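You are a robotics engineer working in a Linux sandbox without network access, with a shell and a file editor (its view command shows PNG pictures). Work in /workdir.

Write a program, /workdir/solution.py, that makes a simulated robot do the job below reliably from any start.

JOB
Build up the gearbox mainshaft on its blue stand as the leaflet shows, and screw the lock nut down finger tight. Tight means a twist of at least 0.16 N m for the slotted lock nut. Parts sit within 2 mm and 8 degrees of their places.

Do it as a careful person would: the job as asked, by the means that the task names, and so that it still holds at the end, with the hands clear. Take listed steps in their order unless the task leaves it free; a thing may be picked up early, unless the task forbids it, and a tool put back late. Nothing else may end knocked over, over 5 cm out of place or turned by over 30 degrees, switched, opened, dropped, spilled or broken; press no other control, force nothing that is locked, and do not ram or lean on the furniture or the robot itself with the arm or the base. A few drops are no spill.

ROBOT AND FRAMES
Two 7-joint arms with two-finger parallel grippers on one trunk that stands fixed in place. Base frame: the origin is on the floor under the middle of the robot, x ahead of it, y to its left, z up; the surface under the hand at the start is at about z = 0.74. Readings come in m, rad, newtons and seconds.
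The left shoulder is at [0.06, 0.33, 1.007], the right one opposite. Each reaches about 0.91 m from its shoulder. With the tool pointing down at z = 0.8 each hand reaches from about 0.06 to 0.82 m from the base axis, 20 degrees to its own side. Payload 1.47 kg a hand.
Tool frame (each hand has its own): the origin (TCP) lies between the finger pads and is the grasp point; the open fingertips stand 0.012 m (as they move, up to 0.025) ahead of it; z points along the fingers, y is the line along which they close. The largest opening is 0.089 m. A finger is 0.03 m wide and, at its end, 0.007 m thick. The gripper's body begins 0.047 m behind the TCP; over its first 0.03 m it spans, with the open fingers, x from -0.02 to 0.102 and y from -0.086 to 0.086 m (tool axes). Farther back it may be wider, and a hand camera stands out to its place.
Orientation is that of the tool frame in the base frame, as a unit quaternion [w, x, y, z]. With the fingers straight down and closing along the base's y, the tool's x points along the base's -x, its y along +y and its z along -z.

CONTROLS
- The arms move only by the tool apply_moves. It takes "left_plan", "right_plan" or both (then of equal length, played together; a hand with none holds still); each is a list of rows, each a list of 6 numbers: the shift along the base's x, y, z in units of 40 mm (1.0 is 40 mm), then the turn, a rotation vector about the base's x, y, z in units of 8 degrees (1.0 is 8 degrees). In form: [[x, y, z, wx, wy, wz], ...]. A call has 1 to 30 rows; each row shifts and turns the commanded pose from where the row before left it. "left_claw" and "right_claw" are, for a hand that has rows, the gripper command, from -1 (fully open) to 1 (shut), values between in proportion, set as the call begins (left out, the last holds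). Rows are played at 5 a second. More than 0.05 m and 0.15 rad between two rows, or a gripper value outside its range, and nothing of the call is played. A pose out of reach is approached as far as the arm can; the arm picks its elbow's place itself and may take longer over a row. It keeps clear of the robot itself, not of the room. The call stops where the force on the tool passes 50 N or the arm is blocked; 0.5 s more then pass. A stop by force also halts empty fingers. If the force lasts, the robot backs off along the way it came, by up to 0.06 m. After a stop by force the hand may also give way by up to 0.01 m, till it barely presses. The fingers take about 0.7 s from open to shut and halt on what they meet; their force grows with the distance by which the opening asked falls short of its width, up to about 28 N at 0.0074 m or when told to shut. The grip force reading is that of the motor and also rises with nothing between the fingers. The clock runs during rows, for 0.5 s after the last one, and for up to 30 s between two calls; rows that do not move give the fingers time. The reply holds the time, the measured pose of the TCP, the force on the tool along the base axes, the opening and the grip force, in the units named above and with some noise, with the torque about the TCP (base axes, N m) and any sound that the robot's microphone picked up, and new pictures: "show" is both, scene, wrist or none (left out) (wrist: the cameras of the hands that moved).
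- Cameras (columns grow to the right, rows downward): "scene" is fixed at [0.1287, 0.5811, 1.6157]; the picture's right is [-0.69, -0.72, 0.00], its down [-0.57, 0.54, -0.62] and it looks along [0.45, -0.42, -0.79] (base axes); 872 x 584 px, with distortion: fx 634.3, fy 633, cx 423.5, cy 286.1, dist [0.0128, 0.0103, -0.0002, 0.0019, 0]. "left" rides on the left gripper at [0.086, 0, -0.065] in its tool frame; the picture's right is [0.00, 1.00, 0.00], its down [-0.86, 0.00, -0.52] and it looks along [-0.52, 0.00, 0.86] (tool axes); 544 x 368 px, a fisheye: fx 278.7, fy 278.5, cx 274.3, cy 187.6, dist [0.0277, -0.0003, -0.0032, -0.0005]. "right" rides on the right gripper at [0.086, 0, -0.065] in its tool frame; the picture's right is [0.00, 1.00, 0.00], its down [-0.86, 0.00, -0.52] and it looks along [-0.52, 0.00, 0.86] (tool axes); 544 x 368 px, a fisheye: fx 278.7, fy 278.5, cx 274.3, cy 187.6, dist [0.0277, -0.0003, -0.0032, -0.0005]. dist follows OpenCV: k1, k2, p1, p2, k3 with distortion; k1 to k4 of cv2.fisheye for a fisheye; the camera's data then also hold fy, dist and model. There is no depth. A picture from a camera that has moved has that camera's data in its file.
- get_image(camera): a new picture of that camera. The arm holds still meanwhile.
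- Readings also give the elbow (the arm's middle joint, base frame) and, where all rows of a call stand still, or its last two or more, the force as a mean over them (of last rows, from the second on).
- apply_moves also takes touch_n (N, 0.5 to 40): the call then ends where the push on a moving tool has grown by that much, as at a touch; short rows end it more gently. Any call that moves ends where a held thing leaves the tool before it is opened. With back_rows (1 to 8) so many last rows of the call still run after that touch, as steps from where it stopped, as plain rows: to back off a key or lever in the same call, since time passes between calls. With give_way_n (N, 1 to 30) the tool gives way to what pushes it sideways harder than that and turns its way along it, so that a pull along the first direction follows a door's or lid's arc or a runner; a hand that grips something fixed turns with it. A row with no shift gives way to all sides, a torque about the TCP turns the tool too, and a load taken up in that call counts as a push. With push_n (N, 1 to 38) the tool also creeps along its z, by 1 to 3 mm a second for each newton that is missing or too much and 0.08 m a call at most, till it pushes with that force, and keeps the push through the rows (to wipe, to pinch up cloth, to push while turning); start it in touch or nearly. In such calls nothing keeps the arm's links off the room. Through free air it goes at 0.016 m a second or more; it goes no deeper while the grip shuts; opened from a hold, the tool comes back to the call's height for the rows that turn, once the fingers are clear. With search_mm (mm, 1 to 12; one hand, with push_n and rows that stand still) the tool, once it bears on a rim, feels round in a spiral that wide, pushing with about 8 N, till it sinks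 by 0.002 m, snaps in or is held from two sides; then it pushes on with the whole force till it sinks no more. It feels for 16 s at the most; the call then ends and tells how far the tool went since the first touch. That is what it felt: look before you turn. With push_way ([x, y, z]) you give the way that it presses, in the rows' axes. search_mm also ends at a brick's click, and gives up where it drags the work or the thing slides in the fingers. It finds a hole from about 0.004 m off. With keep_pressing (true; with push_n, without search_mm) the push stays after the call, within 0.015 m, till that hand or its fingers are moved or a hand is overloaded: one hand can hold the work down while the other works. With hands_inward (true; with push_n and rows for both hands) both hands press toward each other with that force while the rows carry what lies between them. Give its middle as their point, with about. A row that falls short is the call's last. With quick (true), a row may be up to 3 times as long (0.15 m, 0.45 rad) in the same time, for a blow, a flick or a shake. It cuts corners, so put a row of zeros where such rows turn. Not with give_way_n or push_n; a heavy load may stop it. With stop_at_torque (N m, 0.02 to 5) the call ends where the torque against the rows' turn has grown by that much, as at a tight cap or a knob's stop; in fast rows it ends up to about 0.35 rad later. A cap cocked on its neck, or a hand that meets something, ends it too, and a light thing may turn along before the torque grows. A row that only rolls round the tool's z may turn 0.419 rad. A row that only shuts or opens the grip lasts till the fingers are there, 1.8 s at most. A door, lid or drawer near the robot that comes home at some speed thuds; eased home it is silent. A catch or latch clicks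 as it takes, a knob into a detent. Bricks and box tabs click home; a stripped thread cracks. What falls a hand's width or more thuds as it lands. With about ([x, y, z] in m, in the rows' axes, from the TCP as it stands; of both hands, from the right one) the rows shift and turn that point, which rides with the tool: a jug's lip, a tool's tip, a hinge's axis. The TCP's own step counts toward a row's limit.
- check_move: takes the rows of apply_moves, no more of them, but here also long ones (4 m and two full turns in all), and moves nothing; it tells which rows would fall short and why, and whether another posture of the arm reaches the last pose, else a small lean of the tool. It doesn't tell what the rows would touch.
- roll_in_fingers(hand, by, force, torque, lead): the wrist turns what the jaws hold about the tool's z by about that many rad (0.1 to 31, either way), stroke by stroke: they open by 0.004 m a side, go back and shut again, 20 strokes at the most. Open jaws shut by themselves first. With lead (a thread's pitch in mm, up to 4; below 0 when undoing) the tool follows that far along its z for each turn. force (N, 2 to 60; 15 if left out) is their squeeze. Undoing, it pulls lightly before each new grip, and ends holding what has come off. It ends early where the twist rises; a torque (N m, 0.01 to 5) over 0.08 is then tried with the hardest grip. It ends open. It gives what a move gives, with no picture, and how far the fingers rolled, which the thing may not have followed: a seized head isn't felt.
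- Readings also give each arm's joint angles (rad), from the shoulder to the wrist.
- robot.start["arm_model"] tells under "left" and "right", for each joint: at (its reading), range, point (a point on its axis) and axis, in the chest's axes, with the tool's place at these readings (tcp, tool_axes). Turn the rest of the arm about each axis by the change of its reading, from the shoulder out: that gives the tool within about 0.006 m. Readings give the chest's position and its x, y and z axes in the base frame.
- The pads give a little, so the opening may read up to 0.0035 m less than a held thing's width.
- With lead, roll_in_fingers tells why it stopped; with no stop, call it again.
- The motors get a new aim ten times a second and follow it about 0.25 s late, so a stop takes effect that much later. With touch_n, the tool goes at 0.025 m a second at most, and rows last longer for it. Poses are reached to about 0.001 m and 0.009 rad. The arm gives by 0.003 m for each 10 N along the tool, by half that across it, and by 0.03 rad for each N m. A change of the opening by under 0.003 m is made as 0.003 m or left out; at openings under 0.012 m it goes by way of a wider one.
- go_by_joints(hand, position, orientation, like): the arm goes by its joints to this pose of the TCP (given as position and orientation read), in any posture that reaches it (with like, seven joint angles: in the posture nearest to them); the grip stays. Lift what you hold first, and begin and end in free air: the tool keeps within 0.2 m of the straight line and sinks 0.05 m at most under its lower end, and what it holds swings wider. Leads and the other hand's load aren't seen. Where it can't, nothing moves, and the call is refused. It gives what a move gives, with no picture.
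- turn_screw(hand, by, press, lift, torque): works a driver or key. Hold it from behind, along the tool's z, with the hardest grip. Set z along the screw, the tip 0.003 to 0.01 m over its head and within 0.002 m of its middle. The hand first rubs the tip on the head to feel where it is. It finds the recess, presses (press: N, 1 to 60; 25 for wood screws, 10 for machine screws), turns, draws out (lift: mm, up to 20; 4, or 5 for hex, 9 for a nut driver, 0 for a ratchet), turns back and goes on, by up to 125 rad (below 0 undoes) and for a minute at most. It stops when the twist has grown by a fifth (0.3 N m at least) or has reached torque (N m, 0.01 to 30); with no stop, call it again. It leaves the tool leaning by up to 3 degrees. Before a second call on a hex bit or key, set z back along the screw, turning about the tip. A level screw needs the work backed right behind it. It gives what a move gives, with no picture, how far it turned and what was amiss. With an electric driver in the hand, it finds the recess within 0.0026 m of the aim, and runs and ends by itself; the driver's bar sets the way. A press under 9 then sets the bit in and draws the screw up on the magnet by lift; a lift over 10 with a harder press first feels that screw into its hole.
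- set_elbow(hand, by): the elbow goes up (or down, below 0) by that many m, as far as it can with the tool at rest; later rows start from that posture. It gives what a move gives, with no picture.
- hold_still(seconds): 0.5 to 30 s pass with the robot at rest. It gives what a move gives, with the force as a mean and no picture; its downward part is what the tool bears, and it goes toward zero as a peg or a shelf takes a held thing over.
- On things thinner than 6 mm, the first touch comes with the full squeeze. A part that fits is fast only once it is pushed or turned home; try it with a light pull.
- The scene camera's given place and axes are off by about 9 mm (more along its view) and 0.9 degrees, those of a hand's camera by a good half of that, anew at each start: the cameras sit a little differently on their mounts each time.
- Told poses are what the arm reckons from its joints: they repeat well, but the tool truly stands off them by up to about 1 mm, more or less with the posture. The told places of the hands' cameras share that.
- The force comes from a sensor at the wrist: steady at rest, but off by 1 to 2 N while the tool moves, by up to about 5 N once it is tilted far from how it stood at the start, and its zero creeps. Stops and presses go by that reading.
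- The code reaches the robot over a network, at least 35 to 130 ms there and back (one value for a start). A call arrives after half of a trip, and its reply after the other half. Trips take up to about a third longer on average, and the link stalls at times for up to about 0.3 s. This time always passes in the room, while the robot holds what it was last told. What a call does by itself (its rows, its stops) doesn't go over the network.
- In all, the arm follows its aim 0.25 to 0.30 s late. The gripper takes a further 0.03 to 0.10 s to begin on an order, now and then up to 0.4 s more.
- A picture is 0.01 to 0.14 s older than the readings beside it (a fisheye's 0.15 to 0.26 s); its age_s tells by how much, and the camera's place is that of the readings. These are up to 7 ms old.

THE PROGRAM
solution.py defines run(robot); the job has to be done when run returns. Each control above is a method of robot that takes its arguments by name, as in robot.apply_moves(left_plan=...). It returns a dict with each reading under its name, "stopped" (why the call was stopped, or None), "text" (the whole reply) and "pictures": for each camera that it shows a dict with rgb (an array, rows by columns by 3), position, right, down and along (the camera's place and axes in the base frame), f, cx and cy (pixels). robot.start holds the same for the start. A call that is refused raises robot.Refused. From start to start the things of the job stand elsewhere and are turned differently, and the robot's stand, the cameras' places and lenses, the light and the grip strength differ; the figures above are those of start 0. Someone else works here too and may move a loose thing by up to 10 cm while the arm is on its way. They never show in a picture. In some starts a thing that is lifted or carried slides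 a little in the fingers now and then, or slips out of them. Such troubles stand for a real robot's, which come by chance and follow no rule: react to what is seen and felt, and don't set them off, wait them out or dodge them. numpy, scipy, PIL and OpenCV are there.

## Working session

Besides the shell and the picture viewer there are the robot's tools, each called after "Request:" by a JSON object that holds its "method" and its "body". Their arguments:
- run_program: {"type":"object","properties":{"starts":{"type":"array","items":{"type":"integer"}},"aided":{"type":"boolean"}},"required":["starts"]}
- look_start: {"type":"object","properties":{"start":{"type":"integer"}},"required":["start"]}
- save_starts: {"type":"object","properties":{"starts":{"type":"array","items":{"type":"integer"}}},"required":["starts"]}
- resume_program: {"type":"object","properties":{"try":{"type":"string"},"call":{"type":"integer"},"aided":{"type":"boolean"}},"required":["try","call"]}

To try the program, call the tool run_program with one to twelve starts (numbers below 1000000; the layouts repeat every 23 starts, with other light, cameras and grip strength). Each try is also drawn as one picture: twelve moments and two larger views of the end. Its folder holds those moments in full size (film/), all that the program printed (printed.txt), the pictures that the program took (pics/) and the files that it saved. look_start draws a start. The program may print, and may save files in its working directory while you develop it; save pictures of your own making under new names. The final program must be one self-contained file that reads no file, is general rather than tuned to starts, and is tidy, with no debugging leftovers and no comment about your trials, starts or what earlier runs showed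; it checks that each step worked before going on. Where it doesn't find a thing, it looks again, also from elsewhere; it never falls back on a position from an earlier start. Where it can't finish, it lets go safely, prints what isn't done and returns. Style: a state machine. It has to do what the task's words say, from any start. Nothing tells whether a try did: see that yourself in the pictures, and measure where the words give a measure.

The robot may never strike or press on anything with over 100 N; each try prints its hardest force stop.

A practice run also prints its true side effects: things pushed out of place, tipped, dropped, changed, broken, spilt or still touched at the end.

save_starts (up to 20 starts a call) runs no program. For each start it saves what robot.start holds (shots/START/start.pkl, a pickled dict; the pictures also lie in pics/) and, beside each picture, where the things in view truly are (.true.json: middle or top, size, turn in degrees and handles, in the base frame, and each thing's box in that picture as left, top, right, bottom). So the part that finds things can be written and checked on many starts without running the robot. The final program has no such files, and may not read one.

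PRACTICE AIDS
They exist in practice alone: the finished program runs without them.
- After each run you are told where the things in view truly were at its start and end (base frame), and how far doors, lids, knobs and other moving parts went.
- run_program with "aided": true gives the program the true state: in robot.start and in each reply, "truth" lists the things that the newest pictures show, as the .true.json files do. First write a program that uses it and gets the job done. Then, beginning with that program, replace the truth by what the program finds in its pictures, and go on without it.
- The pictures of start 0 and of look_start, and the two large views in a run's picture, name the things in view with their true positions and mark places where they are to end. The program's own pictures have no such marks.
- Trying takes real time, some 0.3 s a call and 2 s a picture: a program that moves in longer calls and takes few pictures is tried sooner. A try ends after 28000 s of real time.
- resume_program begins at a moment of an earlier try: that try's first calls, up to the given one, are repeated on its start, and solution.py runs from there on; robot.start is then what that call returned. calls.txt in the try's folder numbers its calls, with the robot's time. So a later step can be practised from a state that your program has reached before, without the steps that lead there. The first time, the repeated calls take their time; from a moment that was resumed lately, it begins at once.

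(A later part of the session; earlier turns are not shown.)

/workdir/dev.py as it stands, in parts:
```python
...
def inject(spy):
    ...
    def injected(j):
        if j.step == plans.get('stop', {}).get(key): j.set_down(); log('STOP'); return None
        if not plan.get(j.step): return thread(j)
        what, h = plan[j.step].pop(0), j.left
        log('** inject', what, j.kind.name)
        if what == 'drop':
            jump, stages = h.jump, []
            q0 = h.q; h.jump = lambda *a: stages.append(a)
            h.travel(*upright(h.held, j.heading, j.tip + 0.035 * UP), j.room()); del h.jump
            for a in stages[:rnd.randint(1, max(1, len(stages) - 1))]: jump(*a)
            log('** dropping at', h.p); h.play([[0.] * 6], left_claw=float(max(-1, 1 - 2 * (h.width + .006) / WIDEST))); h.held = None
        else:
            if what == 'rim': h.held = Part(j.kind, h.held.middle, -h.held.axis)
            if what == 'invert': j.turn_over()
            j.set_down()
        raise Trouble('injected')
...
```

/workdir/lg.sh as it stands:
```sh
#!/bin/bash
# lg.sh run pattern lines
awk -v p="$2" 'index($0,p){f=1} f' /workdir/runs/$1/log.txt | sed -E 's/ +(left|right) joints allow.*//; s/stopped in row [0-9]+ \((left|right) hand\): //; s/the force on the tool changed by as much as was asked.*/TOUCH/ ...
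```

Request:
{"method": "run_program", "body": {"starts": [115,116,117,118,119,120,121,122], "aided": true}}

```text
start 115: the program ran to its end; ended at 1729 s after 1138 calls; force stops 0; side effects: none; picture: runs/027_start115/film.png
truly, at the start (base frame, m): bronze thrust washer middle [0.569, -0.072, 0.759], turned -88.0 degrees; large needle bearing middle [0.499, -0.073, 0.761], turned 48.0 degrees; large gear middle [0.42, 0.412, 0.753], turned 16.0 degrees; brass synchro ring middle [0.649, 0.021, 0.761], turned -88.0 degrees; splined hub middle [0.68, 0.441, 0.756], turned 151.0 degrees; grooved sleeve middle [0.558, 0.226, 0.75], turned 153.0 degrees; brass synchro ring middle [0.652, -0.069, 0.761], turned -88.0 degrees; small needle bearing middle [0.474, 0.151, 0.752], turned 167.0 degrees; medium gear middle [0.822, 0.471, 0.752], turned 168.0 degrees; black spacer middle [0.565, 0.118, 0.747], turned 68.0 degrees; small gear middle [0.354, 0.231, 0.749], turned 14.0 degrees; ball bearing middle [0.734, 0.143, 0.746], turned -108.0 degrees; steel washer middle [0.434, -0.078, 0.759], turned -88.0 degrees; slotted lock nut middle [0.712, 0.26, 0.746], turned 101.0 degrees
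truly, at the end (base frame, m): large gear middle [0.641, 0.177, 0.8], turned 11.0 degrees; grooved sleeve middle [0.64, 0.177, 0.821], turned 111.0 degrees; brass synchro ring middle [0.64, 0.177, 0.832], turned -132.0 degrees; medium gear middle [0.64, 0.177, 0.841], turned 107.0 degrees; black spacer middle [0.64, 0.177, 0.86], turned -89.0 degrees; small gear middle [0.64, 0.177, 0.877], turned 61.0 degrees; ball bearing middle [0.64, 0.177, 0.892], turned 106.0 degrees; steel washer middle [0.64, 0.177, 0.899], turned -54.0 degrees; slotted lock nut middle [0.64, 0.177, 0.907], turned 111.0 degrees; parts board middle [0.635, 0.377, 0.751], turned -90.0 degrees
bronze thrust washer: -0.2 mm from its seat
large needle bearing: -0.5 mm from its seat
large gear: injected
large gear: +0.0 mm from its seat
brass synchro ring: -0.5 mm from its seat
splined hub: injected
splined hub: -0.1 mm from its seat
grooved sleeve: -0.4 mm from its seat
brass synchro ring: -0.6 mm from its seat
small needle bearing: -0.5 mm from its seat
medium gear: injected
medium gear: +0.0 mm from its seat
black spacer: +0.0 mm from its seat
small gear: +0.1 mm from its seat
ball bearing: -0.0 mm from its seat
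steel washer: injected
steel washer: +0.1 mm from its seat
slotted lock nut: the slotted lock nut slipped out of the fingers
slotted lock nut: +9.7 mm from its seat
slotted lock nut: +0.8 mm from its seat
The mainshaft is built up and the lock nut is tight.

start 116: the program ran to its end; ended at 505 s after 383 calls; force stops 0; side effects: none; picture: runs/027_start116/film.png
truly, at the start (base frame, m): bronze thrust washer middle [0.609, -0.153, 0.759], turned -99.0 degrees; large needle bearing middle [0.582, 0.005, 0.757], turned 49.0 degrees; large gear middle [0.56, 0.412, 0.761], turned -24.0 degrees; brass synchro ring middle [0.706, -0.078, 0.761], turned -99.0 degrees; splined hub middle [0.526, 0.162, 0.748], turned -155.0 degrees; grooved sleeve middle [0.466, 0.313, 0.758], turned 26.0 degrees; brass synchro ring middle [0.691, -0.167, 0.761], turned -99.0 degrees; small needle bearing middle [0.752, 0.109, 0.752], turned -143.0 degrees; medium gear middle [0.588, 0.282, 0.76], turned 49.0 degrees; black spacer middle [0.711, 0.048, 0.747], turned -92.0 degrees; small gear middle [0.859, 0.371, 0.749], turned -23.0 degrees; ball bearing middle [0.545, 0.074, 0.746], turned -122.0 degrees; steel washer middle [0.476, -0.131, 0.759], turned -99.0 degrees; slotted lock nut middle [0.624, 0.193, 0.751], turned 17.0 degrees
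truly, at the end (base frame, m): bronze thrust washer middle [0.419, 0.127, 0.741], turned 165.0 degrees; large needle bearing middle [0.582, 0.005, 0.757], turned 49.0 degrees; large gear middle [0.56, 0.412, 0.761], turned -24.0 degrees; brass synchro ring middle [0.706, -0.078, 0.761], turned -99.0 degrees; splined hub middle [0.526, 0.162, 0.748], turned -155.0 degrees; grooved sleeve middle [0.466, 0.313, 0.758], turned 26.0 degrees; brass synchro ring middle [0.691, -0.167, 0.761], turned -99.0 degrees; small needle bearing middle [0.752, 0.109, 0.752], turned -143.0 degrees; medium gear middle [0.588, 0.282, 0.76], turned 49.0 degrees; black spacer middle [0.711, 0.048, 0.747], turned -92.0 degrees; small gear middle [0.859, 0.371, 0.749], turned -23.0 degrees; ball bearing middle [0.545, 0.074, 0.746], turned -122.0 degrees; steel washer middle [0.476, -0.131, 0.759], turned -99.0 degrees; slotted lock nut middle [0.624, 0.193, 0.751], turned 17.0 degrees; parts board middle [0.611, 0.345, 0.751], turned -84.0 degrees
bronze thrust washer: injected
Not done: bronze thrust washer, large needle bearing, large gear, brass synchro ring, splined hub, grooved sleeve, brass synchro ring, small needle bearing, medium gear, black spacer, small gear, ball bearing, steel washer, slotted lock nut

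start 117: the program ran to its end; ended at 1555 s after 1046 calls; force stops 0; side effects: none; picture: runs/027_start117/film.png
truly, at the start (base frame, m): bronze thrust washer middle [0.617, -0.1, 0.759], turned -100.0 degrees; large needle bearing middle [0.738, 0.16, 0.753], turned -77.0 degrees; large gear middle [0.671, 0.454, 0.761], turned 103.0 degrees; brass synchro ring middle [0.714, -0.026, 0.761], turned -100.0 degrees; splined hub middle [0.526, 0.179, 0.748], turned -88.0 degrees; grooved sleeve middle [0.472, 0.344, 0.756], turned 165.0 degrees; brass synchro ring middle [0.698, -0.115, 0.761], turned -100.0 degrees; small needle bearing middle [0.658, 0.019, 0.76], turned 146.0 degrees; medium gear middle [0.367, 0.38, 0.752], turned 93.0 degrees; black spacer middle [0.616, -0.164, 0.752], turned -1.0 degrees; small gear middle [0.771, 0.469, 0.757], turned -38.0 degrees; ball bearing middle [0.436, 0.143, 0.746], turned -37.0 degrees; steel washer middle [0.484, -0.076, 0.759], turned -100.0 degrees; slotted lock nut middle [0.63, 0.245, 0.746], turned 18.0 degrees
truly, at the end (base frame, m): large gear middle [0.64, 0.177, 0.8], turned 60.0 degrees; grooved sleeve middle [0.64, 0.177, 0.821], turned -149.0 degrees; brass synchro ring middle [0.64, 0.177, 0.832], turned -111.0 degrees; medium gear middle [0.64, 0.177, 0.841], turned 100.0 degrees; black spacer middle [0.64, 0.177, 0.86], turned 176.0 degrees; small gear middle [0.64, 0.177, 0.877], turned -62.0 degrees; ball bearing middle [0.64, 0.177, 0.892], turned 15.0 degrees; steel washer middle [0.64, 0.177, 0.899], turned -70.0 degrees; slotted lock nut middle [0.64, 0.177, 0.907], turned 8.0 degrees; parts board middle [0.635, 0.377, 0.751], turned -90.0 degrees
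bronze thrust washer: -0.2 mm from its seat
large needle bearing: -0.4 mm from its seat
large gear: -0.1 mm from its seat
brass synchro ring: injected
brass synchro ring: -0.5 mm from its seat
splined hub: -0.0 mm from its seat
grooved sleeve: -0.5 mm from its seat
brass synchro ring: -0.5 mm from its seat
small needle bearing: -0.2 mm from its seat
medium gear: injected
medium gear: -0.0 mm from its seat
black spacer: injected
black spacer: +0.3 mm from its seat
small gear: +0.4 mm from its seat
ball bearing: +0.5 mm from its seat
steel washer: injected
steel washer: +0.3 mm from its seat
slotted lock nut: +9.8 mm from its seat
slotted lock nut: +1.0 mm from its seat
The mainshaft is built up and the lock nut is tight.

start 118: the program ran to its end; ended at 930 s after 586 calls; force stops 0; side effects: none; picture: runs/027_start118/film.png
truly, at the start (base frame, m): bronze thrust washer middle [0.66, -0.068, 0.759], turned -90.0 degrees; large needle bearing middle [0.416, 0.133, 0.753], turned 128.0 degrees; large gear middle [0.768, 0.474, 0.759], turned 97.0 degrees; brass synchro ring middle [0.743, 0.022, 0.761], turned -90.0 degrees; splined hub middle [0.491, 0.194, 0.748], turned 95.0 degrees; grooved sleeve middle [0.735, 0.204, 0.75], turned 113.0 degrees; brass synchro ring middle [0.743, -0.068, 0.761], turned -90.0 degrees; small needle bearing middle [0.552, 0.198, 0.752], turned 170.0 degrees; medium gear middle [0.587, 0.548, 0.752], turned 172.0 degrees; black spacer middle [0.702, -0.161, 0.747], turned -108.0 degrees; small gear middle [0.472, 0.268, 0.756], turned 150.0 degrees; ball bearing middle [0.585, -0.104, 0.754], turned -2.0 degrees; steel washer middle [0.525, -0.068, 0.759], turned -90.0 degrees; slotted lock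 nut middle [0.615, 0.348, 0.754], turned -170.0 degrees; yellow hose middle [0.558, -0.343, 0.743]
truly, at the end (base frame, m): bronze thrust washer middle [0.64, 0.177, 0.785], turned -131.0 degrees; large needle bearing middle [0.64, 0.177, 0.8], turned -176.0 degrees; large gear middle [0.409, 0.138, 0.772], turned -178.0 degrees; brass synchro ring middle [0.743, 0.022, 0.761], turned -90.0 degrees; splined hub middle [0.491, 0.194, 0.748], turned 95.0 degrees; grooved sleeve middle [0.735, 0.204, 0.75], turned 113.0 degrees; brass synchro ring middle [0.743, -0.068, 0.761], turned -90.0 degrees; small needle bearing middle [0.552, 0.198, 0.752], turned 170.0 degrees; medium gear middle [0.587, 0.548, 0.752], turned 172.0 degrees; black spacer middle [0.702, -0.161, 0.747], turned -108.0 degrees; small gear middle [0.472, 0.268, 0.756], turned 150.0 degrees; ball bearing middle [0.585, -0.104, 0.754], turned -2.0 degrees; steel washer middle [0.525, -0.068, 0.759], turned -90.0 degrees; slotted lock nut middle [0.615, 0.347, 0.754], turned -170.0 degrees; parts board middle [0.611, 0.374, 0.751], turned -89.0 degrees
bronze thrust washer: -0.0 mm from its seat
large needle bearing: -0.4 mm from its seat
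large gear: injected
large gear: it is not where it was seen
large gear: it is not where it was seen
large gear: it is not where it was seen
large gear: it is not where it was seen
large gear: it is not on the shaft
large gear: it is not where it was seen
large gear: it is not where it was seen
large gear: it is not where it was seen
large gear: it is not where it was seen
large gear: it is not where it was seen
Not done: large gear, brass synchro ring, splined hub, grooved sleeve, brass synchro ring, small needle bearing, medium gear, black spacer, small gear, ball bearing, steel washer, slotted lock nut

start 119: the program ran to its end; ended at 2121 s after 1431 calls; force stops 1, the hardest at 78 N; side effects: none; picture: runs/027_start119/film.png
truly, at the start (base frame, m): bronze thrust washer middle [0.53, -0.125, 0.759], turned -93.0 degrees; large needle bearing middle [0.452, 0.141, 0.753], turned -167.0 degrees; large gear middle [0.545, 0.167, 0.753], turned 94.0 degrees; brass synchro ring middle [0.617, -0.039, 0.761], turned -93.0 degrees; splined hub middle [0.471, 0.376, 0.753], turned -88.0 degrees; grooved sleeve middle [0.766, 0.121, 0.75], turned 125.0 degrees; brass synchro ring middle [0.613, -0.129, 0.761], turned -93.0 degrees; small needle bearing middle [0.374, 0.017, 0.76], turned 35.0 degrees; medium gear middle [0.656, 0.464, 0.752], turned 25.0 degrees; black spacer middle [0.434, -0.039, 0.755], turned 26.0 degrees; small gear middle [0.526, 0.457, 0.749], turned 134.0 degrees; ball bearing middle [0.627, -0.263, 0.746], turned -11.0 degrees; steel washer middle [0.395, -0.118, 0.759], turned -93.0 degrees; slotted lock nut middle [0.764, 0.462, 0.746], turned -18.0 degrees
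truly, at the end (base frame, m): large gear middle [0.64, 0.127, 0.8], turned 72.0 degrees; grooved sleeve middle [0.64, 0.127, 0.821], turned 111.0 degrees; brass synchro ring middle [0.64, 0.127, 0.832], turned -141.0 degrees; medium gear middle [0.64, 0.127, 0.841], turned -13.0 degrees; black spacer middle [0.64, 0.127, 0.86], turned 89.0 degrees; small gear middle [0.64, 0.127, 0.877], turned -2.0 degrees; ball bearing middle [0.64, 0.127, 0.892], turned 6.0 degrees; steel washer middle [0.64, 0.127, 0.899], turned -72.0 degrees; slotted lock nut middle [0.64, 0.127, 0.907], turned -78.0 degrees
bronze thrust washer: injected
bronze thrust washer: it is not where it was seen
bronze thrust washer: -0.1 mm from its seat
large needle bearing: -0.6 mm from its seat
large gear: stopped on the way: stopped (left hand): the force on the tool passed its limit at 78 N (the readings are from after the stop); the commanded pose is now the measured one
large gear: -0.2 mm from its seat
brass synchro ring: -0.4 mm from its seat
splined hub: injected
splined hub: +0.0 mm from its seat
grooved sleeve: -0.7 mm from its seat
brass synchro ring: injected
brass synchro ring: neither hand can reach it
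brass synchro ring: neither hand can reach it
brass synchro ring: neither hand can reach it
brass synchro ring: neither hand can reach it
brass synchro ring: it is not on the shaft
brass synchro ring: -0.6 mm from its seat
small needle bearing: -0.4 mm from its seat
medium gear: injected
medium gear: -0.1 mm from its seat
black spacer: -0.2 mm from its seat
small gear: injected
small gear: it has moved
small gear: +0.1 mm from its seat
ball bearing: -0.0 mm from its seat
steel washer: injected
steel washer: -0.3 mm from its seat
slotted lock nut: +9.6 mm from its seat
slotted lock nut: +0.8 mm from its seat
The mainshaft is built up and the lock nut is tight.

start 120: the program ran to its end; ended at 1577 s after 1093 calls; force stops 0; side effects: none; picture: runs/027_start120/film.png
truly, at the start (base frame, m): bronze thrust washer middle [0.66, -0.168, 0.759], turned -90.0 degrees; large needle bearing middle [0.397, 0.101, 0.753], turned -140.0 degrees; large gear middle [0.742, 0.253, 0.761], turned 96.0 degrees; brass synchro ring middle [0.743, -0.078, 0.761], turned -90.0 degrees; splined hub middle [0.494, 0.062, 0.748], turned -11.0 degrees; grooved sleeve middle [0.746, 0.158, 0.755], turned 45.0 degrees; brass synchro ring middle [0.743, -0.168, 0.761], turned -90.0 degrees; small needle bearing middle [0.727, 0.032, 0.752], turned 159.0 degrees; medium gear middle [0.61, 0.437, 0.752], turned 169.0 degrees; black spacer middle [0.614, 0.004, 0.747], turned -116.0 degrees; small gear middle [0.412, 0.217, 0.749], turned -125.0 degrees; ball bearing middle [0.749, -0.272, 0.746], turned -47.0 degrees; steel washer middle [0.525, -0.168, 0.759], turned -90.0 degrees; slotted lock nut middle [0.653, 0.246, 0.754], turned 33.0 degrees
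truly, at the end (base frame, m): large gear middle [0.64, 0.077, 0.8], turned 68.0 degrees; brass synchro ring middle [0.68, 0.034, 0.75], turned -109.0 degrees; splined hub middle [0.64, 0.077, 0.821], turned 59.0 degrees; grooved sleeve middle [0.64, 0.077, 0.821], turned 29.0 degrees; small needle bearing middle [0.726, 0.032, 0.752], turned 160.0 degrees; medium gear middle [0.61, 0.437, 0.752], turned 169.0 degrees; black spacer middle [0.614, 0.004, 0.747], turned -116.0 degrees; small gear middle [0.412, 0.217, 0.749], turned -125.0 degrees; ball bearing middle [0.749, -0.272, 0.746], turned -47.0 degrees; steel washer middle [0.525, -0.168, 0.759], turned -90.0 degrees; slotted lock nut middle [0.653, 0.246, 0.754], turned 33.0 degrees
bronze thrust washer: it is not where it was seen
bronze thrust washer: -0.5 mm from its seat
large needle bearing: injected
large needle bearing: -0.4 mm from its seat
large gear: -0.2 mm from its seat
brass synchro ring: injected
brass synchro ring: it is not where it was seen
brass synchro ring: -0.7 mm from its seat
splined hub: -0.2 mm from its seat
grooved sleeve: injected
grooved sleeve: -0.9 mm from its seat
brass synchro ring: neither hand can reach it
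brass synchro ring: it is not where it was seen
brass synchro ring: neither hand can reach it
brass synchro ring: the fingers did not close on it
brass synchro ring: neither hand can reach it
brass synchro ring: it is not on the shaft
brass synchro ring: neither hand can reach it
brass synchro ring: the fingers did not close on it
brass synchro ring: neither hand can reach it
brass synchro ring: the fingers did not close on it
brass synchro ring: neither hand can reach it
Not done: brass synchro ring, small needle bearing, medium gear, black spacer, small gear, ball bearing, steel washer, slotted lock nut

start 121: the program ran to its end; ended at 1928 s after 1283 calls; force stops 0; side effects: ms nut was dropped, not set down; ms hub was dropped, not set down; ms sleeve was dropped, not set down; ms gear s was dropped, not set down; ms spacer was dropped, not set down; ms gear m was dropped, not set down; picture: runs/027_start121/film.png
truly, at the start (base frame, m): bronze thrust washer middle [0.612, -0.171, 0.759], turned -92.0 degrees; large needle bearing middle [0.703, -0.276, 0.753], turned -24.0 degrees; large gear middle [0.674, 0.334, 0.761], turned 69.0 degrees; brass synchro ring middle [0.697, -0.084, 0.761], turned -92.0 degrees; splined hub middle [0.622, 0.462, 0.748], turned 164.0 degrees; grooved sleeve middle [0.527, 0.058, 0.75], turned 33.0 degrees; brass synchro ring middle [0.695, -0.174, 0.761], turned -92.0 degrees; small needle bearing middle [0.559, -0.049, 0.76], turned 72.0 degrees; medium gear middle [0.578, 0.309, 0.76], turned 36.0 degrees; black spacer middle [0.746, 0.132, 0.747], turned -103.0 degrees; small gear middle [0.627, 0.17, 0.755], turned 130.0 degrees; ball bearing middle [0.755, 0.049, 0.746], turned 57.0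 degrees; steel washer middle [0.477, -0.167, 0.759], turned -92.0 degrees; slotted lock nut middle [0.468, 0.18, 0.746], turned 143.0 degrees
truly, at the end (base frame, m): large gear middle [0.64, 0.077, 0.8], turned 70.0 degrees; grooved sleeve middle [0.64, 0.077, 0.821], turned 91.0 degrees; brass synchro ring middle [0.64, 0.077, 0.832], turned -128.0 degrees; medium gear middle [0.64, 0.077, 0.841], turned 118.0 degrees; black spacer middle [0.64, 0.077, 0.86], turned -104.0 degrees; small gear middle [0.64, 0.077, 0.877], turned 120.0 degrees; ball bearing middle [0.64, 0.077, 0.892], turned 43.0 degrees; steel washer middle [0.64, 0.078, 0.899], turned -153.0 degrees; slotted lock nut middle [0.64, 0.077, 0.907], turned 142.0 degrees
bronze thrust washer: -0.4 mm from its seat
large needle bearing: -0.4 mm from its seat
large gear: injected
large gear: -0.2 mm from its seat
brass synchro ring: -0.8 mm from its seat
splined hub: injected
splined hub: -0.1 mm from its seat
grooved sleeve: injected
grooved sleeve: it is not on the shaft
grooved sleeve: -0.6 mm from its seat
brass synchro ring: -0.4 mm from its seat
small needle bearing: -0.5 mm from its seat
medium gear: injected
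medium gear: -0.2 mm from its seat
black spacer: injected
black spacer: -0.0 mm from its seat
small gear: injected
small gear: +0.1 mm from its seat
ball bearing: injected
ball bearing: +24.6 mm from its seat
ball bearing: +16.1 mm from its seat
ball bearing: +0.2 mm from its seat
steel washer: injected
steel washer: the fingers did not close on it
steel washer: -0.3 mm from its seat
slotted lock nut: injected
slotted lock nut: +9.7 mm from its seat
slotted lock nut: +0.7 mm from its seat
The mainshaft is built up and the lock nut is tight.

start 122: the program ran to its end; ended at 1859 s after 1206 calls; force stops 1, the hardest at 86 N; side effects: none; picture: runs/027_start122/film.png
truly, at the start (base frame, m): bronze thrust washer middle [0.676, -0.087, 0.759], turned -88.0 degrees; large needle bearing middle [0.63, -0.154, 0.757], turned 173.0 degrees; large gear middle [0.706, 0.538, 0.758], turned 66.0 degrees; brass synchro ring middle [0.755, 0.006, 0.761], turned -88.0 degrees; splined hub middle [0.751, 0.228, 0.748], turned -39.0 degrees; grooved sleeve middle [0.646, 0.247, 0.757], turned -84.0 degrees; brass synchro ring middle [0.759, -0.084, 0.761], turned -88.0 degrees; small needle bearing middle [0.553, 0.122, 0.752], turned -164.0 degrees; medium gear middle [0.578, 0.396, 0.76], turned 77.0 degrees; black spacer middle [0.343, 0.065, 0.747], turned -150.0 degrees; small gear middle [0.536, 0.199, 0.749], turned -29.0 degrees; ball bearing middle [0.442, 0.154, 0.746], turned -7.0 degrees; steel washer middle [0.541, -0.091, 0.759], turned -88.0 degrees; slotted lock nut middle [0.727, 0.159, 0.746], turned 76.0 degrees
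truly, at the end (base frame, m): large gear middle [0.64, 0.178, 0.8], turned -94.0 degrees; splined hub middle [0.64, 0.177, 0.821], turned -1.0 degrees; grooved sleeve middle [0.64, 0.177, 0.821], turned -91.0 degrees; brass synchro ring middle [0.64, 0.177, 0.832], turned -54.0 degrees; medium gear middle [0.64, 0.177, 0.841], turned 57.0 degrees; black spacer middle [0.64, 0.177, 0.86], turned -109.0 degrees; small gear middle [0.64, 0.177, 0.877], turned 2.0 degrees; ball bearing middle [0.64, 0.177, 0.892], turned 17.0 degrees; steel washer middle [0.64, 0.177, 0.899], turned -95.0 degrees; slotted lock nut middle [0.64, 0.177, 0.907], turned 80.0 degrees; parts board middle [0.554, 0.415, 0.751], turned -79.0 degrees
bronze thrust washer: +0.0 mm from its seat
large needle bearing: -0.4 mm from its seat
large gear: -0.1 mm from its seat
brass synchro ring: -0.6 mm from its seat
splined hub: -0.2 mm from its seat
grooved sleeve: -0.7 mm from its seat
brass synchro ring: injected
brass synchro ring: the fingers met something on their way down
brass synchro ring: -0.8 mm from its seat
small needle bearing: stopped on the way: stopped (left hand): the force on the tool passed its limit at 86 N (the readings are from after the stop); the commanded pose is now the measured one
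small needle bearing: -0.4 mm from its seat
medium gear: injected
medium gear: it is not on the shaft
medium gear: +0.0 mm from its seat
black spacer: injected
black spacer: +0.1 mm from its seat
small gear: injected
small gear: +0.1 mm from its seat
ball bearing: the ball bearing slipped out of the fingers
ball bearing: +0.3 mm from its seat
steel washer: injected
steel washer: +0.1 mm from its seat
slotted lock nut: injected
slotted lock nut: +9.7 mm from its seat
slotted lock nut: +0.9 mm from its seat
The mainshaft is built up and the lock nut is tight.
```

```bash
cd /workdir; for r in 119 122; do grep -B12 "passed its limit" runs/027_start$r/log.txt | head -13 | sed -E 's/ F=.*//' | cut -c1-130; echo; done; echo; ./lg.sh 027_start116 '** inject' 400 170 | grep "^!!\|^==\|measure\|grasp\|truly\|found bronze" | head -20
```

```text
  #307 image left (pic 59)
   measure large gear at [0.5447 0.1668 0.753 ] tilt 0.0 score 0.34 | err [-0.3 -0.2  0. ] true tilt 0 yaw 94.0
   grasp left lean 50 open 0.081 cost 0.38 p [0.5426 0.1706 0.7671] y [-0.88 -0.47  0.  ]
  #308 t=454.5 l apply_ {'left_claw': -0.8243243243243243, 'd': [0.0, 0.0, 0.0, 0.0, 0.0, 0.0], 'n': 1} -> p=[0.5424 0.171  0.8221
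  #309 t=455.4 l go_by_ {} -> p=[0.542  0.1708 0.822 ] w=0.0809
  #310 t=456.4 l apply_ {'d': [0.6, -0.2, -24.9, 0.1, -0.2, 0.0], 'n': 2} -> p=[0.5431 0.1705 0.7973] w=0.0809
  #311 t=458.5 l apply_ {'touch_n': 5, 'd': [-0.5, 0.1, -30.2, 0.2, 0.2, 0.1], 'n': 7} -> p=[0.5428 0.1703 0.7672] w=0.0809
  #312 t=460.3 l apply_ {'left_claw': 1.0, 'd': [0.0, 0.0, 0.0, 0.0, 0.0, 0.0], 'n': 1} -> p=[0.5428 0.1704 0.7673] w=0.0650
  #313 t=462.3 l apply_ {'d': [0.0, 0.0, 55.0, 0.0, 0.0, 0.0], 'n': 7} -> p=[0.5422 0.171  0.8221] w=0.0650
** inject drop large gear
  #314 t=463.6 l go_by_ {} -> p=[0.5129 0.1822 0.8794] w=0.0650
  #315 t=464.7 l go_by_ {} -> p=[0.4752 0.1925 0.9216] w=0.0650
  #316 t=466.2 l go_by_ {} -> p=[0.5931 0.1334 0.9316] w=0.0650

  #519 t=770.1 l hold_s {'seconds': 0.5} -> p=[0.549  0.1293 0.8263] w=0.0444
  #520 image left (pic 78)
   measure small needle bearing at [0.5527 0.1219 0.752 ] tilt 0.0 score 0.39 | err [-0.3 -0.1  0. ] true tilt 0 yaw -164.0
   grasp left lean 50 open 0.044 cost 0.33 p [0.5497 0.1295 0.7704] y [-0.93 -0.38 -0.  ]
  #521 t=771.6 l apply_ {'left_claw': 0.009009009009009139, 'd': [0.0, 0.0, 0.0, 0.0, 0.0, 0.0], 'n': 1} -> p=[0.549  0.1293 0.826
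  #522 t=772.7 l go_by_ {} -> p=[0.5494 0.1293 0.8262] w=0.0444
  #523 t=773.7 l apply_ {'d': [0.3, 0.2, -25.8, 0.0, 0.0, -0.1], 'n': 2} -> p=[0.5499 0.1296 0.8004] w=0.0444
  #524 t=775.7 l apply_ {'touch_n': 5, 'd': [-0.2, -0.1, -30.0, 0.1, -0.0, 0.4], 'n': 7} -> p=[0.5497 0.1298 0.77  ] w=0.0444
  #525 t=776.8 l apply_ {'left_claw': 1.0, 'd': [0.0, 0.0, 0.0, 0.0, 0.0, 0.0], 'n': 1} -> p=[0.5498 0.1298 0.7697] w=0.0272
  #526 t=778.8 l apply_ {'d': [-0.0, -0.0, 55.0, 0.0, 0.0, 0.0], 'n': 7} -> p=[0.5497 0.13   0.8254] w=0.0272
** inject drop small needle bearing
  #527 t=780.3 l go_by_ {} -> p=[0.511  0.1468 0.8861] w=0.0272
  #528 t=781.8 l go_by_ {} -> p=[0.5987 0.1153 0.8951] w=0.0272


== recover step 0 bronze thrust washer attempts 1 t=144 cpu=26 real=221
== survey step 0 bronze thrust washer attempts 1 t=145 cpu=26 real=222
   found bronze thrust washer [0.4196 0.1288 0.7403] 1 0.15 
   truly [([0.419, 0.128, 0.741], 0, -144.0)]
== locate step 0 bronze thrust washer attempts 1 t=199 cpu=45 real=286
   measure bronze thrust washer at [0.4199 0.1291 0.7415] tilt 0.0 score 0.57 | err [0.9 1.1 0.5] true tilt 0 yaw -144.0
== pick step 0 bronze thrust washer attempts 1 t=223 cpu=45 real=300
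   grasp left lean 50 open 0.064 cost 0.10 p [0.4244 0.1342 0.7668] y [-0.75  0.66  0.  ]
   measure bronze thrust washer at [0.4199 0.129  0.7415] tilt 0.0 score 0.54 | err [0.9 1.  0.5] true tilt 0 yaw -144.0
   grasp left lean 50 open 0.064 cost 0.08 p [0.4241 0.1344 0.7668] y [-0.79  0.61 -0.  ]
== set_aside step 0 bronze thrust washer attempts 1 t=236 cpu=45 real=313
== locate step 0 bronze thrust washer attempts 2 t=245 cpu=45 real=326
   measure bronze thrust washer at [0.4201 0.1287 0.7415] tilt 0.0 score 0.33 | err [0.1 0.7 0.5] true tilt 0 yaw -151.0
== pick step 0 bronze thrust washer attempts 2 t=253 cpu=46 real=332
   grasp left lean 50 open 0.064 cost 0.14 p [0.4239 0.1343 0.7668] y [-0.82  0.57 -0.  ]
   measure bronze thrust washer at [0.4201 0.1287 0.7415] tilt 0.0 score 0.38 | err [0.1 0.7 0.5] true tilt 0 yaw -151.0
   grasp left lean 50 open 0.064 cost 0.08 p [0.4244 0.134  0.7668] y [-0.77  0.64 -0.  ]
== set_aside step 0 bronze thrust washer attempts 2 t=266 cpu=46 real=343
== locate step 0 bronze thrust washer attempts 3 t=274 cpu=46 real=356
   measure bronze thrust washer at [0.4192 0.1274 0.7415] tilt 0.0 score 0.32 | err [0.2 1.4 0.5] true tilt 0 yaw -156.0
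```

```bash
cd /workdir && for r in 118 119 120 121 122; do echo "--- $r"; awk '/^\*\* dropping/{print} /^\*\* inject/{print; n=1} /^   truly/&&n{print; n=0}' runs/027_start$r/log.txt | sed -E 's/\*\* inject //; s/\*\* dropping//; s/   truly//' | tr '\n' ' ' | sed -E 's/(drop|rim) /\n\1 /g' | cut -c1-200; echo; done; echo; ./lg.sh 027_start118 '** inject' 900 170 | grep "found large\|measure" | head; ./lg.sh 027_start119 '** inject drop brass' 600 170 | grep "^!! pick\|measure\|grasp\|truly\|found brass" | head -30
```

```text
--- 118

rim large gear  [([0.409, 0.138, 0.772], 90, -178.0)] 

--- 119

drop bronze thrust washer  at [ 0.5885 -0.0511  0.8905]  [([0.584, -0.066, 0.758], 22, -94.0)] 
drop large gear 
drop splined hub  at [0.5475 0.2968 0.8699]  [([0.597, 0.357, 0.756], 180, -28.0)] 
drop brass synchro ring  at [ 0.6449 -0.0726  0.9035]  [([0.64, 0.127, 0.81], 0, -132.0), ([0.649, -0.08, 0.751], 0, -103.0)] 
drop medium gear  at [0.6868 0.3505 0.8987]  [([0.726, 0.344, 0.76], 0, 5.0)] 
drop small gear  at [0.5831 0.3976 0.865 ]  [([0.568, 0.387, 0.771], 90, 108.0)] 
drop steel washer  at [ 0.5006 -0.0517  0.891 ]  [([0.502, -0.06, 0.749], 0, -70.0)] 

--- 120

drop large needle bearing  at [0.4933 0.0968 0.8674]  [([0.479, 0.16, 0.753], 180, 136.0)] 
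drop brass synchro ring  at [0.7355 0.0417 0.8961]  [([0.68, 0.034, 0.75], 164, -109.0), ([0.743, -0.168, 0.761], 0, -90.0)] 
drop grooved sleeve  at [0.7027 0.1164 0.935 ]  [([0.744, 0.11, 0.75], 0, 45.0)] 

--- 121

drop large gear  at [0.6787 0.2557 0.8879]  [([0.692, 0.252, 0.761], 0, 65.0)] 
drop splined hub  at [0.6793 0.3575 0.8784]  [([0.686, 0.351, 0.756], 0, 146.0)] 
drop grooved sleeve  at [0.6213 0.0915 1.0093]  [([0.463, 0.152, 0.757], 167, 73.0)] 
drop medium gear  at [0.638  0.1661 0.9517]  [([0.7, 0.151, 0.757], 169, 77.0)] 
drop black spacer  at [0.641  0.0864 1.0427] 
drop small gear  at [0.5449 0.1849 0.929 ]  [([0.477, 0.214, 0.755], 17, 78.0)] 
drop ball bearing  at [0.6409 0.0856 1.0419] 
drop steel washer  at [ 0.6063 -0.0027  0.9319]  [([0.6, -0.01, 0.741], 180, -137.0)] 
drop slotted lock nut  at [0.5923 0.1237 0.913 ]  [([0.482, 0.136, 0.746], 0, 126.0)] 

--- 122

drop brass synchro ring  at [0.7086 0.0929 0.9307]  [([0.64, 0.177, 0.81], 0, 138.0), ([0.759, -0.084, 0.761], 0, -88.0)] 
drop small needle bearing 
drop medium gear  at [0.6201 0.1872 1.0173]  [([0.564, 0.209, 0.762], 43, 121.0)] 
drop black spacer  at [0.462  0.0863 0.8651]  [([0.454, 0.084, 0.747], 0, -127.0)] 
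drop small gear  at [0.4934 0.2147 0.8851]  [([0.478, 0.209, 0.749], 0, -24.0)] 
drop ball bearing  [([0.506, 0.162, 0.746], 0, 4.0)] 
drop steel washer  at [ 0.5973 -0.0033  0.8851]  [([0.593, -0.008, 0.749], 0, -68.0)] 
drop slotted lock nut  at [0.6413 0.1844 1.0097] 


   found large gear [0.4082 0.1373 0.7713] 91 -0.2 
!! measure: it is not where it was seen
   found large gear [0.9029 0.4137 0.7798] 102 -0.33 
!! measure: it is not where it was seen
   found large gear [0.8603 0.4099 0.7775] 85 -0.39 INV
   measure large gear at [0.8452 0.4101 0.7778] tilt 78.8 score 0.10 | err [436.2 272.1   5.8] true tilt 90 yaw -178.0
!! measure: it is not where it was seen
   found large gear [0.4081 0.1376 0.7717] 89 -0.42 
!! measure: it is not where it was seen
   found large gear [0.9161 0.4142 0.7754] 104 -0.47 INV
   found brass synchro ring [ 0.6491 -0.0807  0.7498] 7 0.27 
   truly [([0.64, 0.127, 0.81], 0, -132.0), ([0.649, -0.08, 0.751], 0, -103.0)]
   measure brass synchro ring at [ 0.6471 -0.0798  0.7465] tilt 4.7 score 0.46 | err [-1.9  0.2 -4.5] true tilt 0 yaw -103.0
   grasp left None
   grasp right None
!! pick: neither hand can reach it
   found brass synchro ring [ 0.6493 -0.0807  0.7501] 4 0.23 
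   truly [([0.64, 0.127, 0.81], 0, -132.0), ([0.649, -0.08, 0.751], 0, -103.0)]
   measure brass synchro ring at [ 0.647  -0.0798  0.7467] tilt 4.2 score 0.47 | err [-2.   0.2 -4.3] true tilt 0 yaw -103.0
   grasp left None
   grasp right None
!! pick: neither hand can reach it
   found brass synchro ring [ 0.6492 -0.0808  0.7502] 8 0.25 
   truly [([0.64, 0.127, 0.81], 0, -132.0), ([0.649, -0.08, 0.751], 0, -103.0)]
   measure brass synchro ring at [ 0.6471 -0.0799  0.7464] tilt 4.3 score 0.47 | err [-1.9  0.1 -4.6] true tilt 0 yaw -103.0
   grasp left None
   grasp right None
!! pick: neither hand can reach it
   found brass synchro ring [ 0.6495 -0.0807  0.7502] 5 0.25 
   truly [([0.64, 0.127, 0.81], 0, -132.0), ([0.649, -0.08, 0.751], 0, -103.0)]
   measure brass synchro ring at [ 0.647  -0.0798  0.7466] tilt 4.3 score 0.47 | err [-2.   0.2 -4.4] true tilt 0 yaw -103.0
   grasp left None
   grasp right None
!! pick: neither hand can reach it
   found brass synchro ring [ 0.6493 -0.0806  0.7497] 4 0.2 
   truly [([0.64, 0.127, 0.81], 0, -132.0), ([0.649, -0.08, 0.751], 0, -103.0)]
   measure brass synchro ring at [ 0.6474 -0.0795  0.751 ] tilt 0.0 score 0.44 | err [-1.6  0.5  0. ] true tilt 0 yaw -103.0
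   grasp left lean 58 open 0.060 cost 2.67 p [ 0.6427 -0.0714  0.7731] y [-0.86 -0.51  0.  ]
   measure brass synchro ring at [ 0.6471 -0.0795  0.751 ] tilt 0.0 score 0.39 | err [-1.9  0.5  0. ] true tilt 0 yaw -103.0
   grasp left lean 58 open 0.068 cost 2.06 p [ 0.6426 -0.0712  0.7731] y [-0.88 -0.47  0.  ]
```

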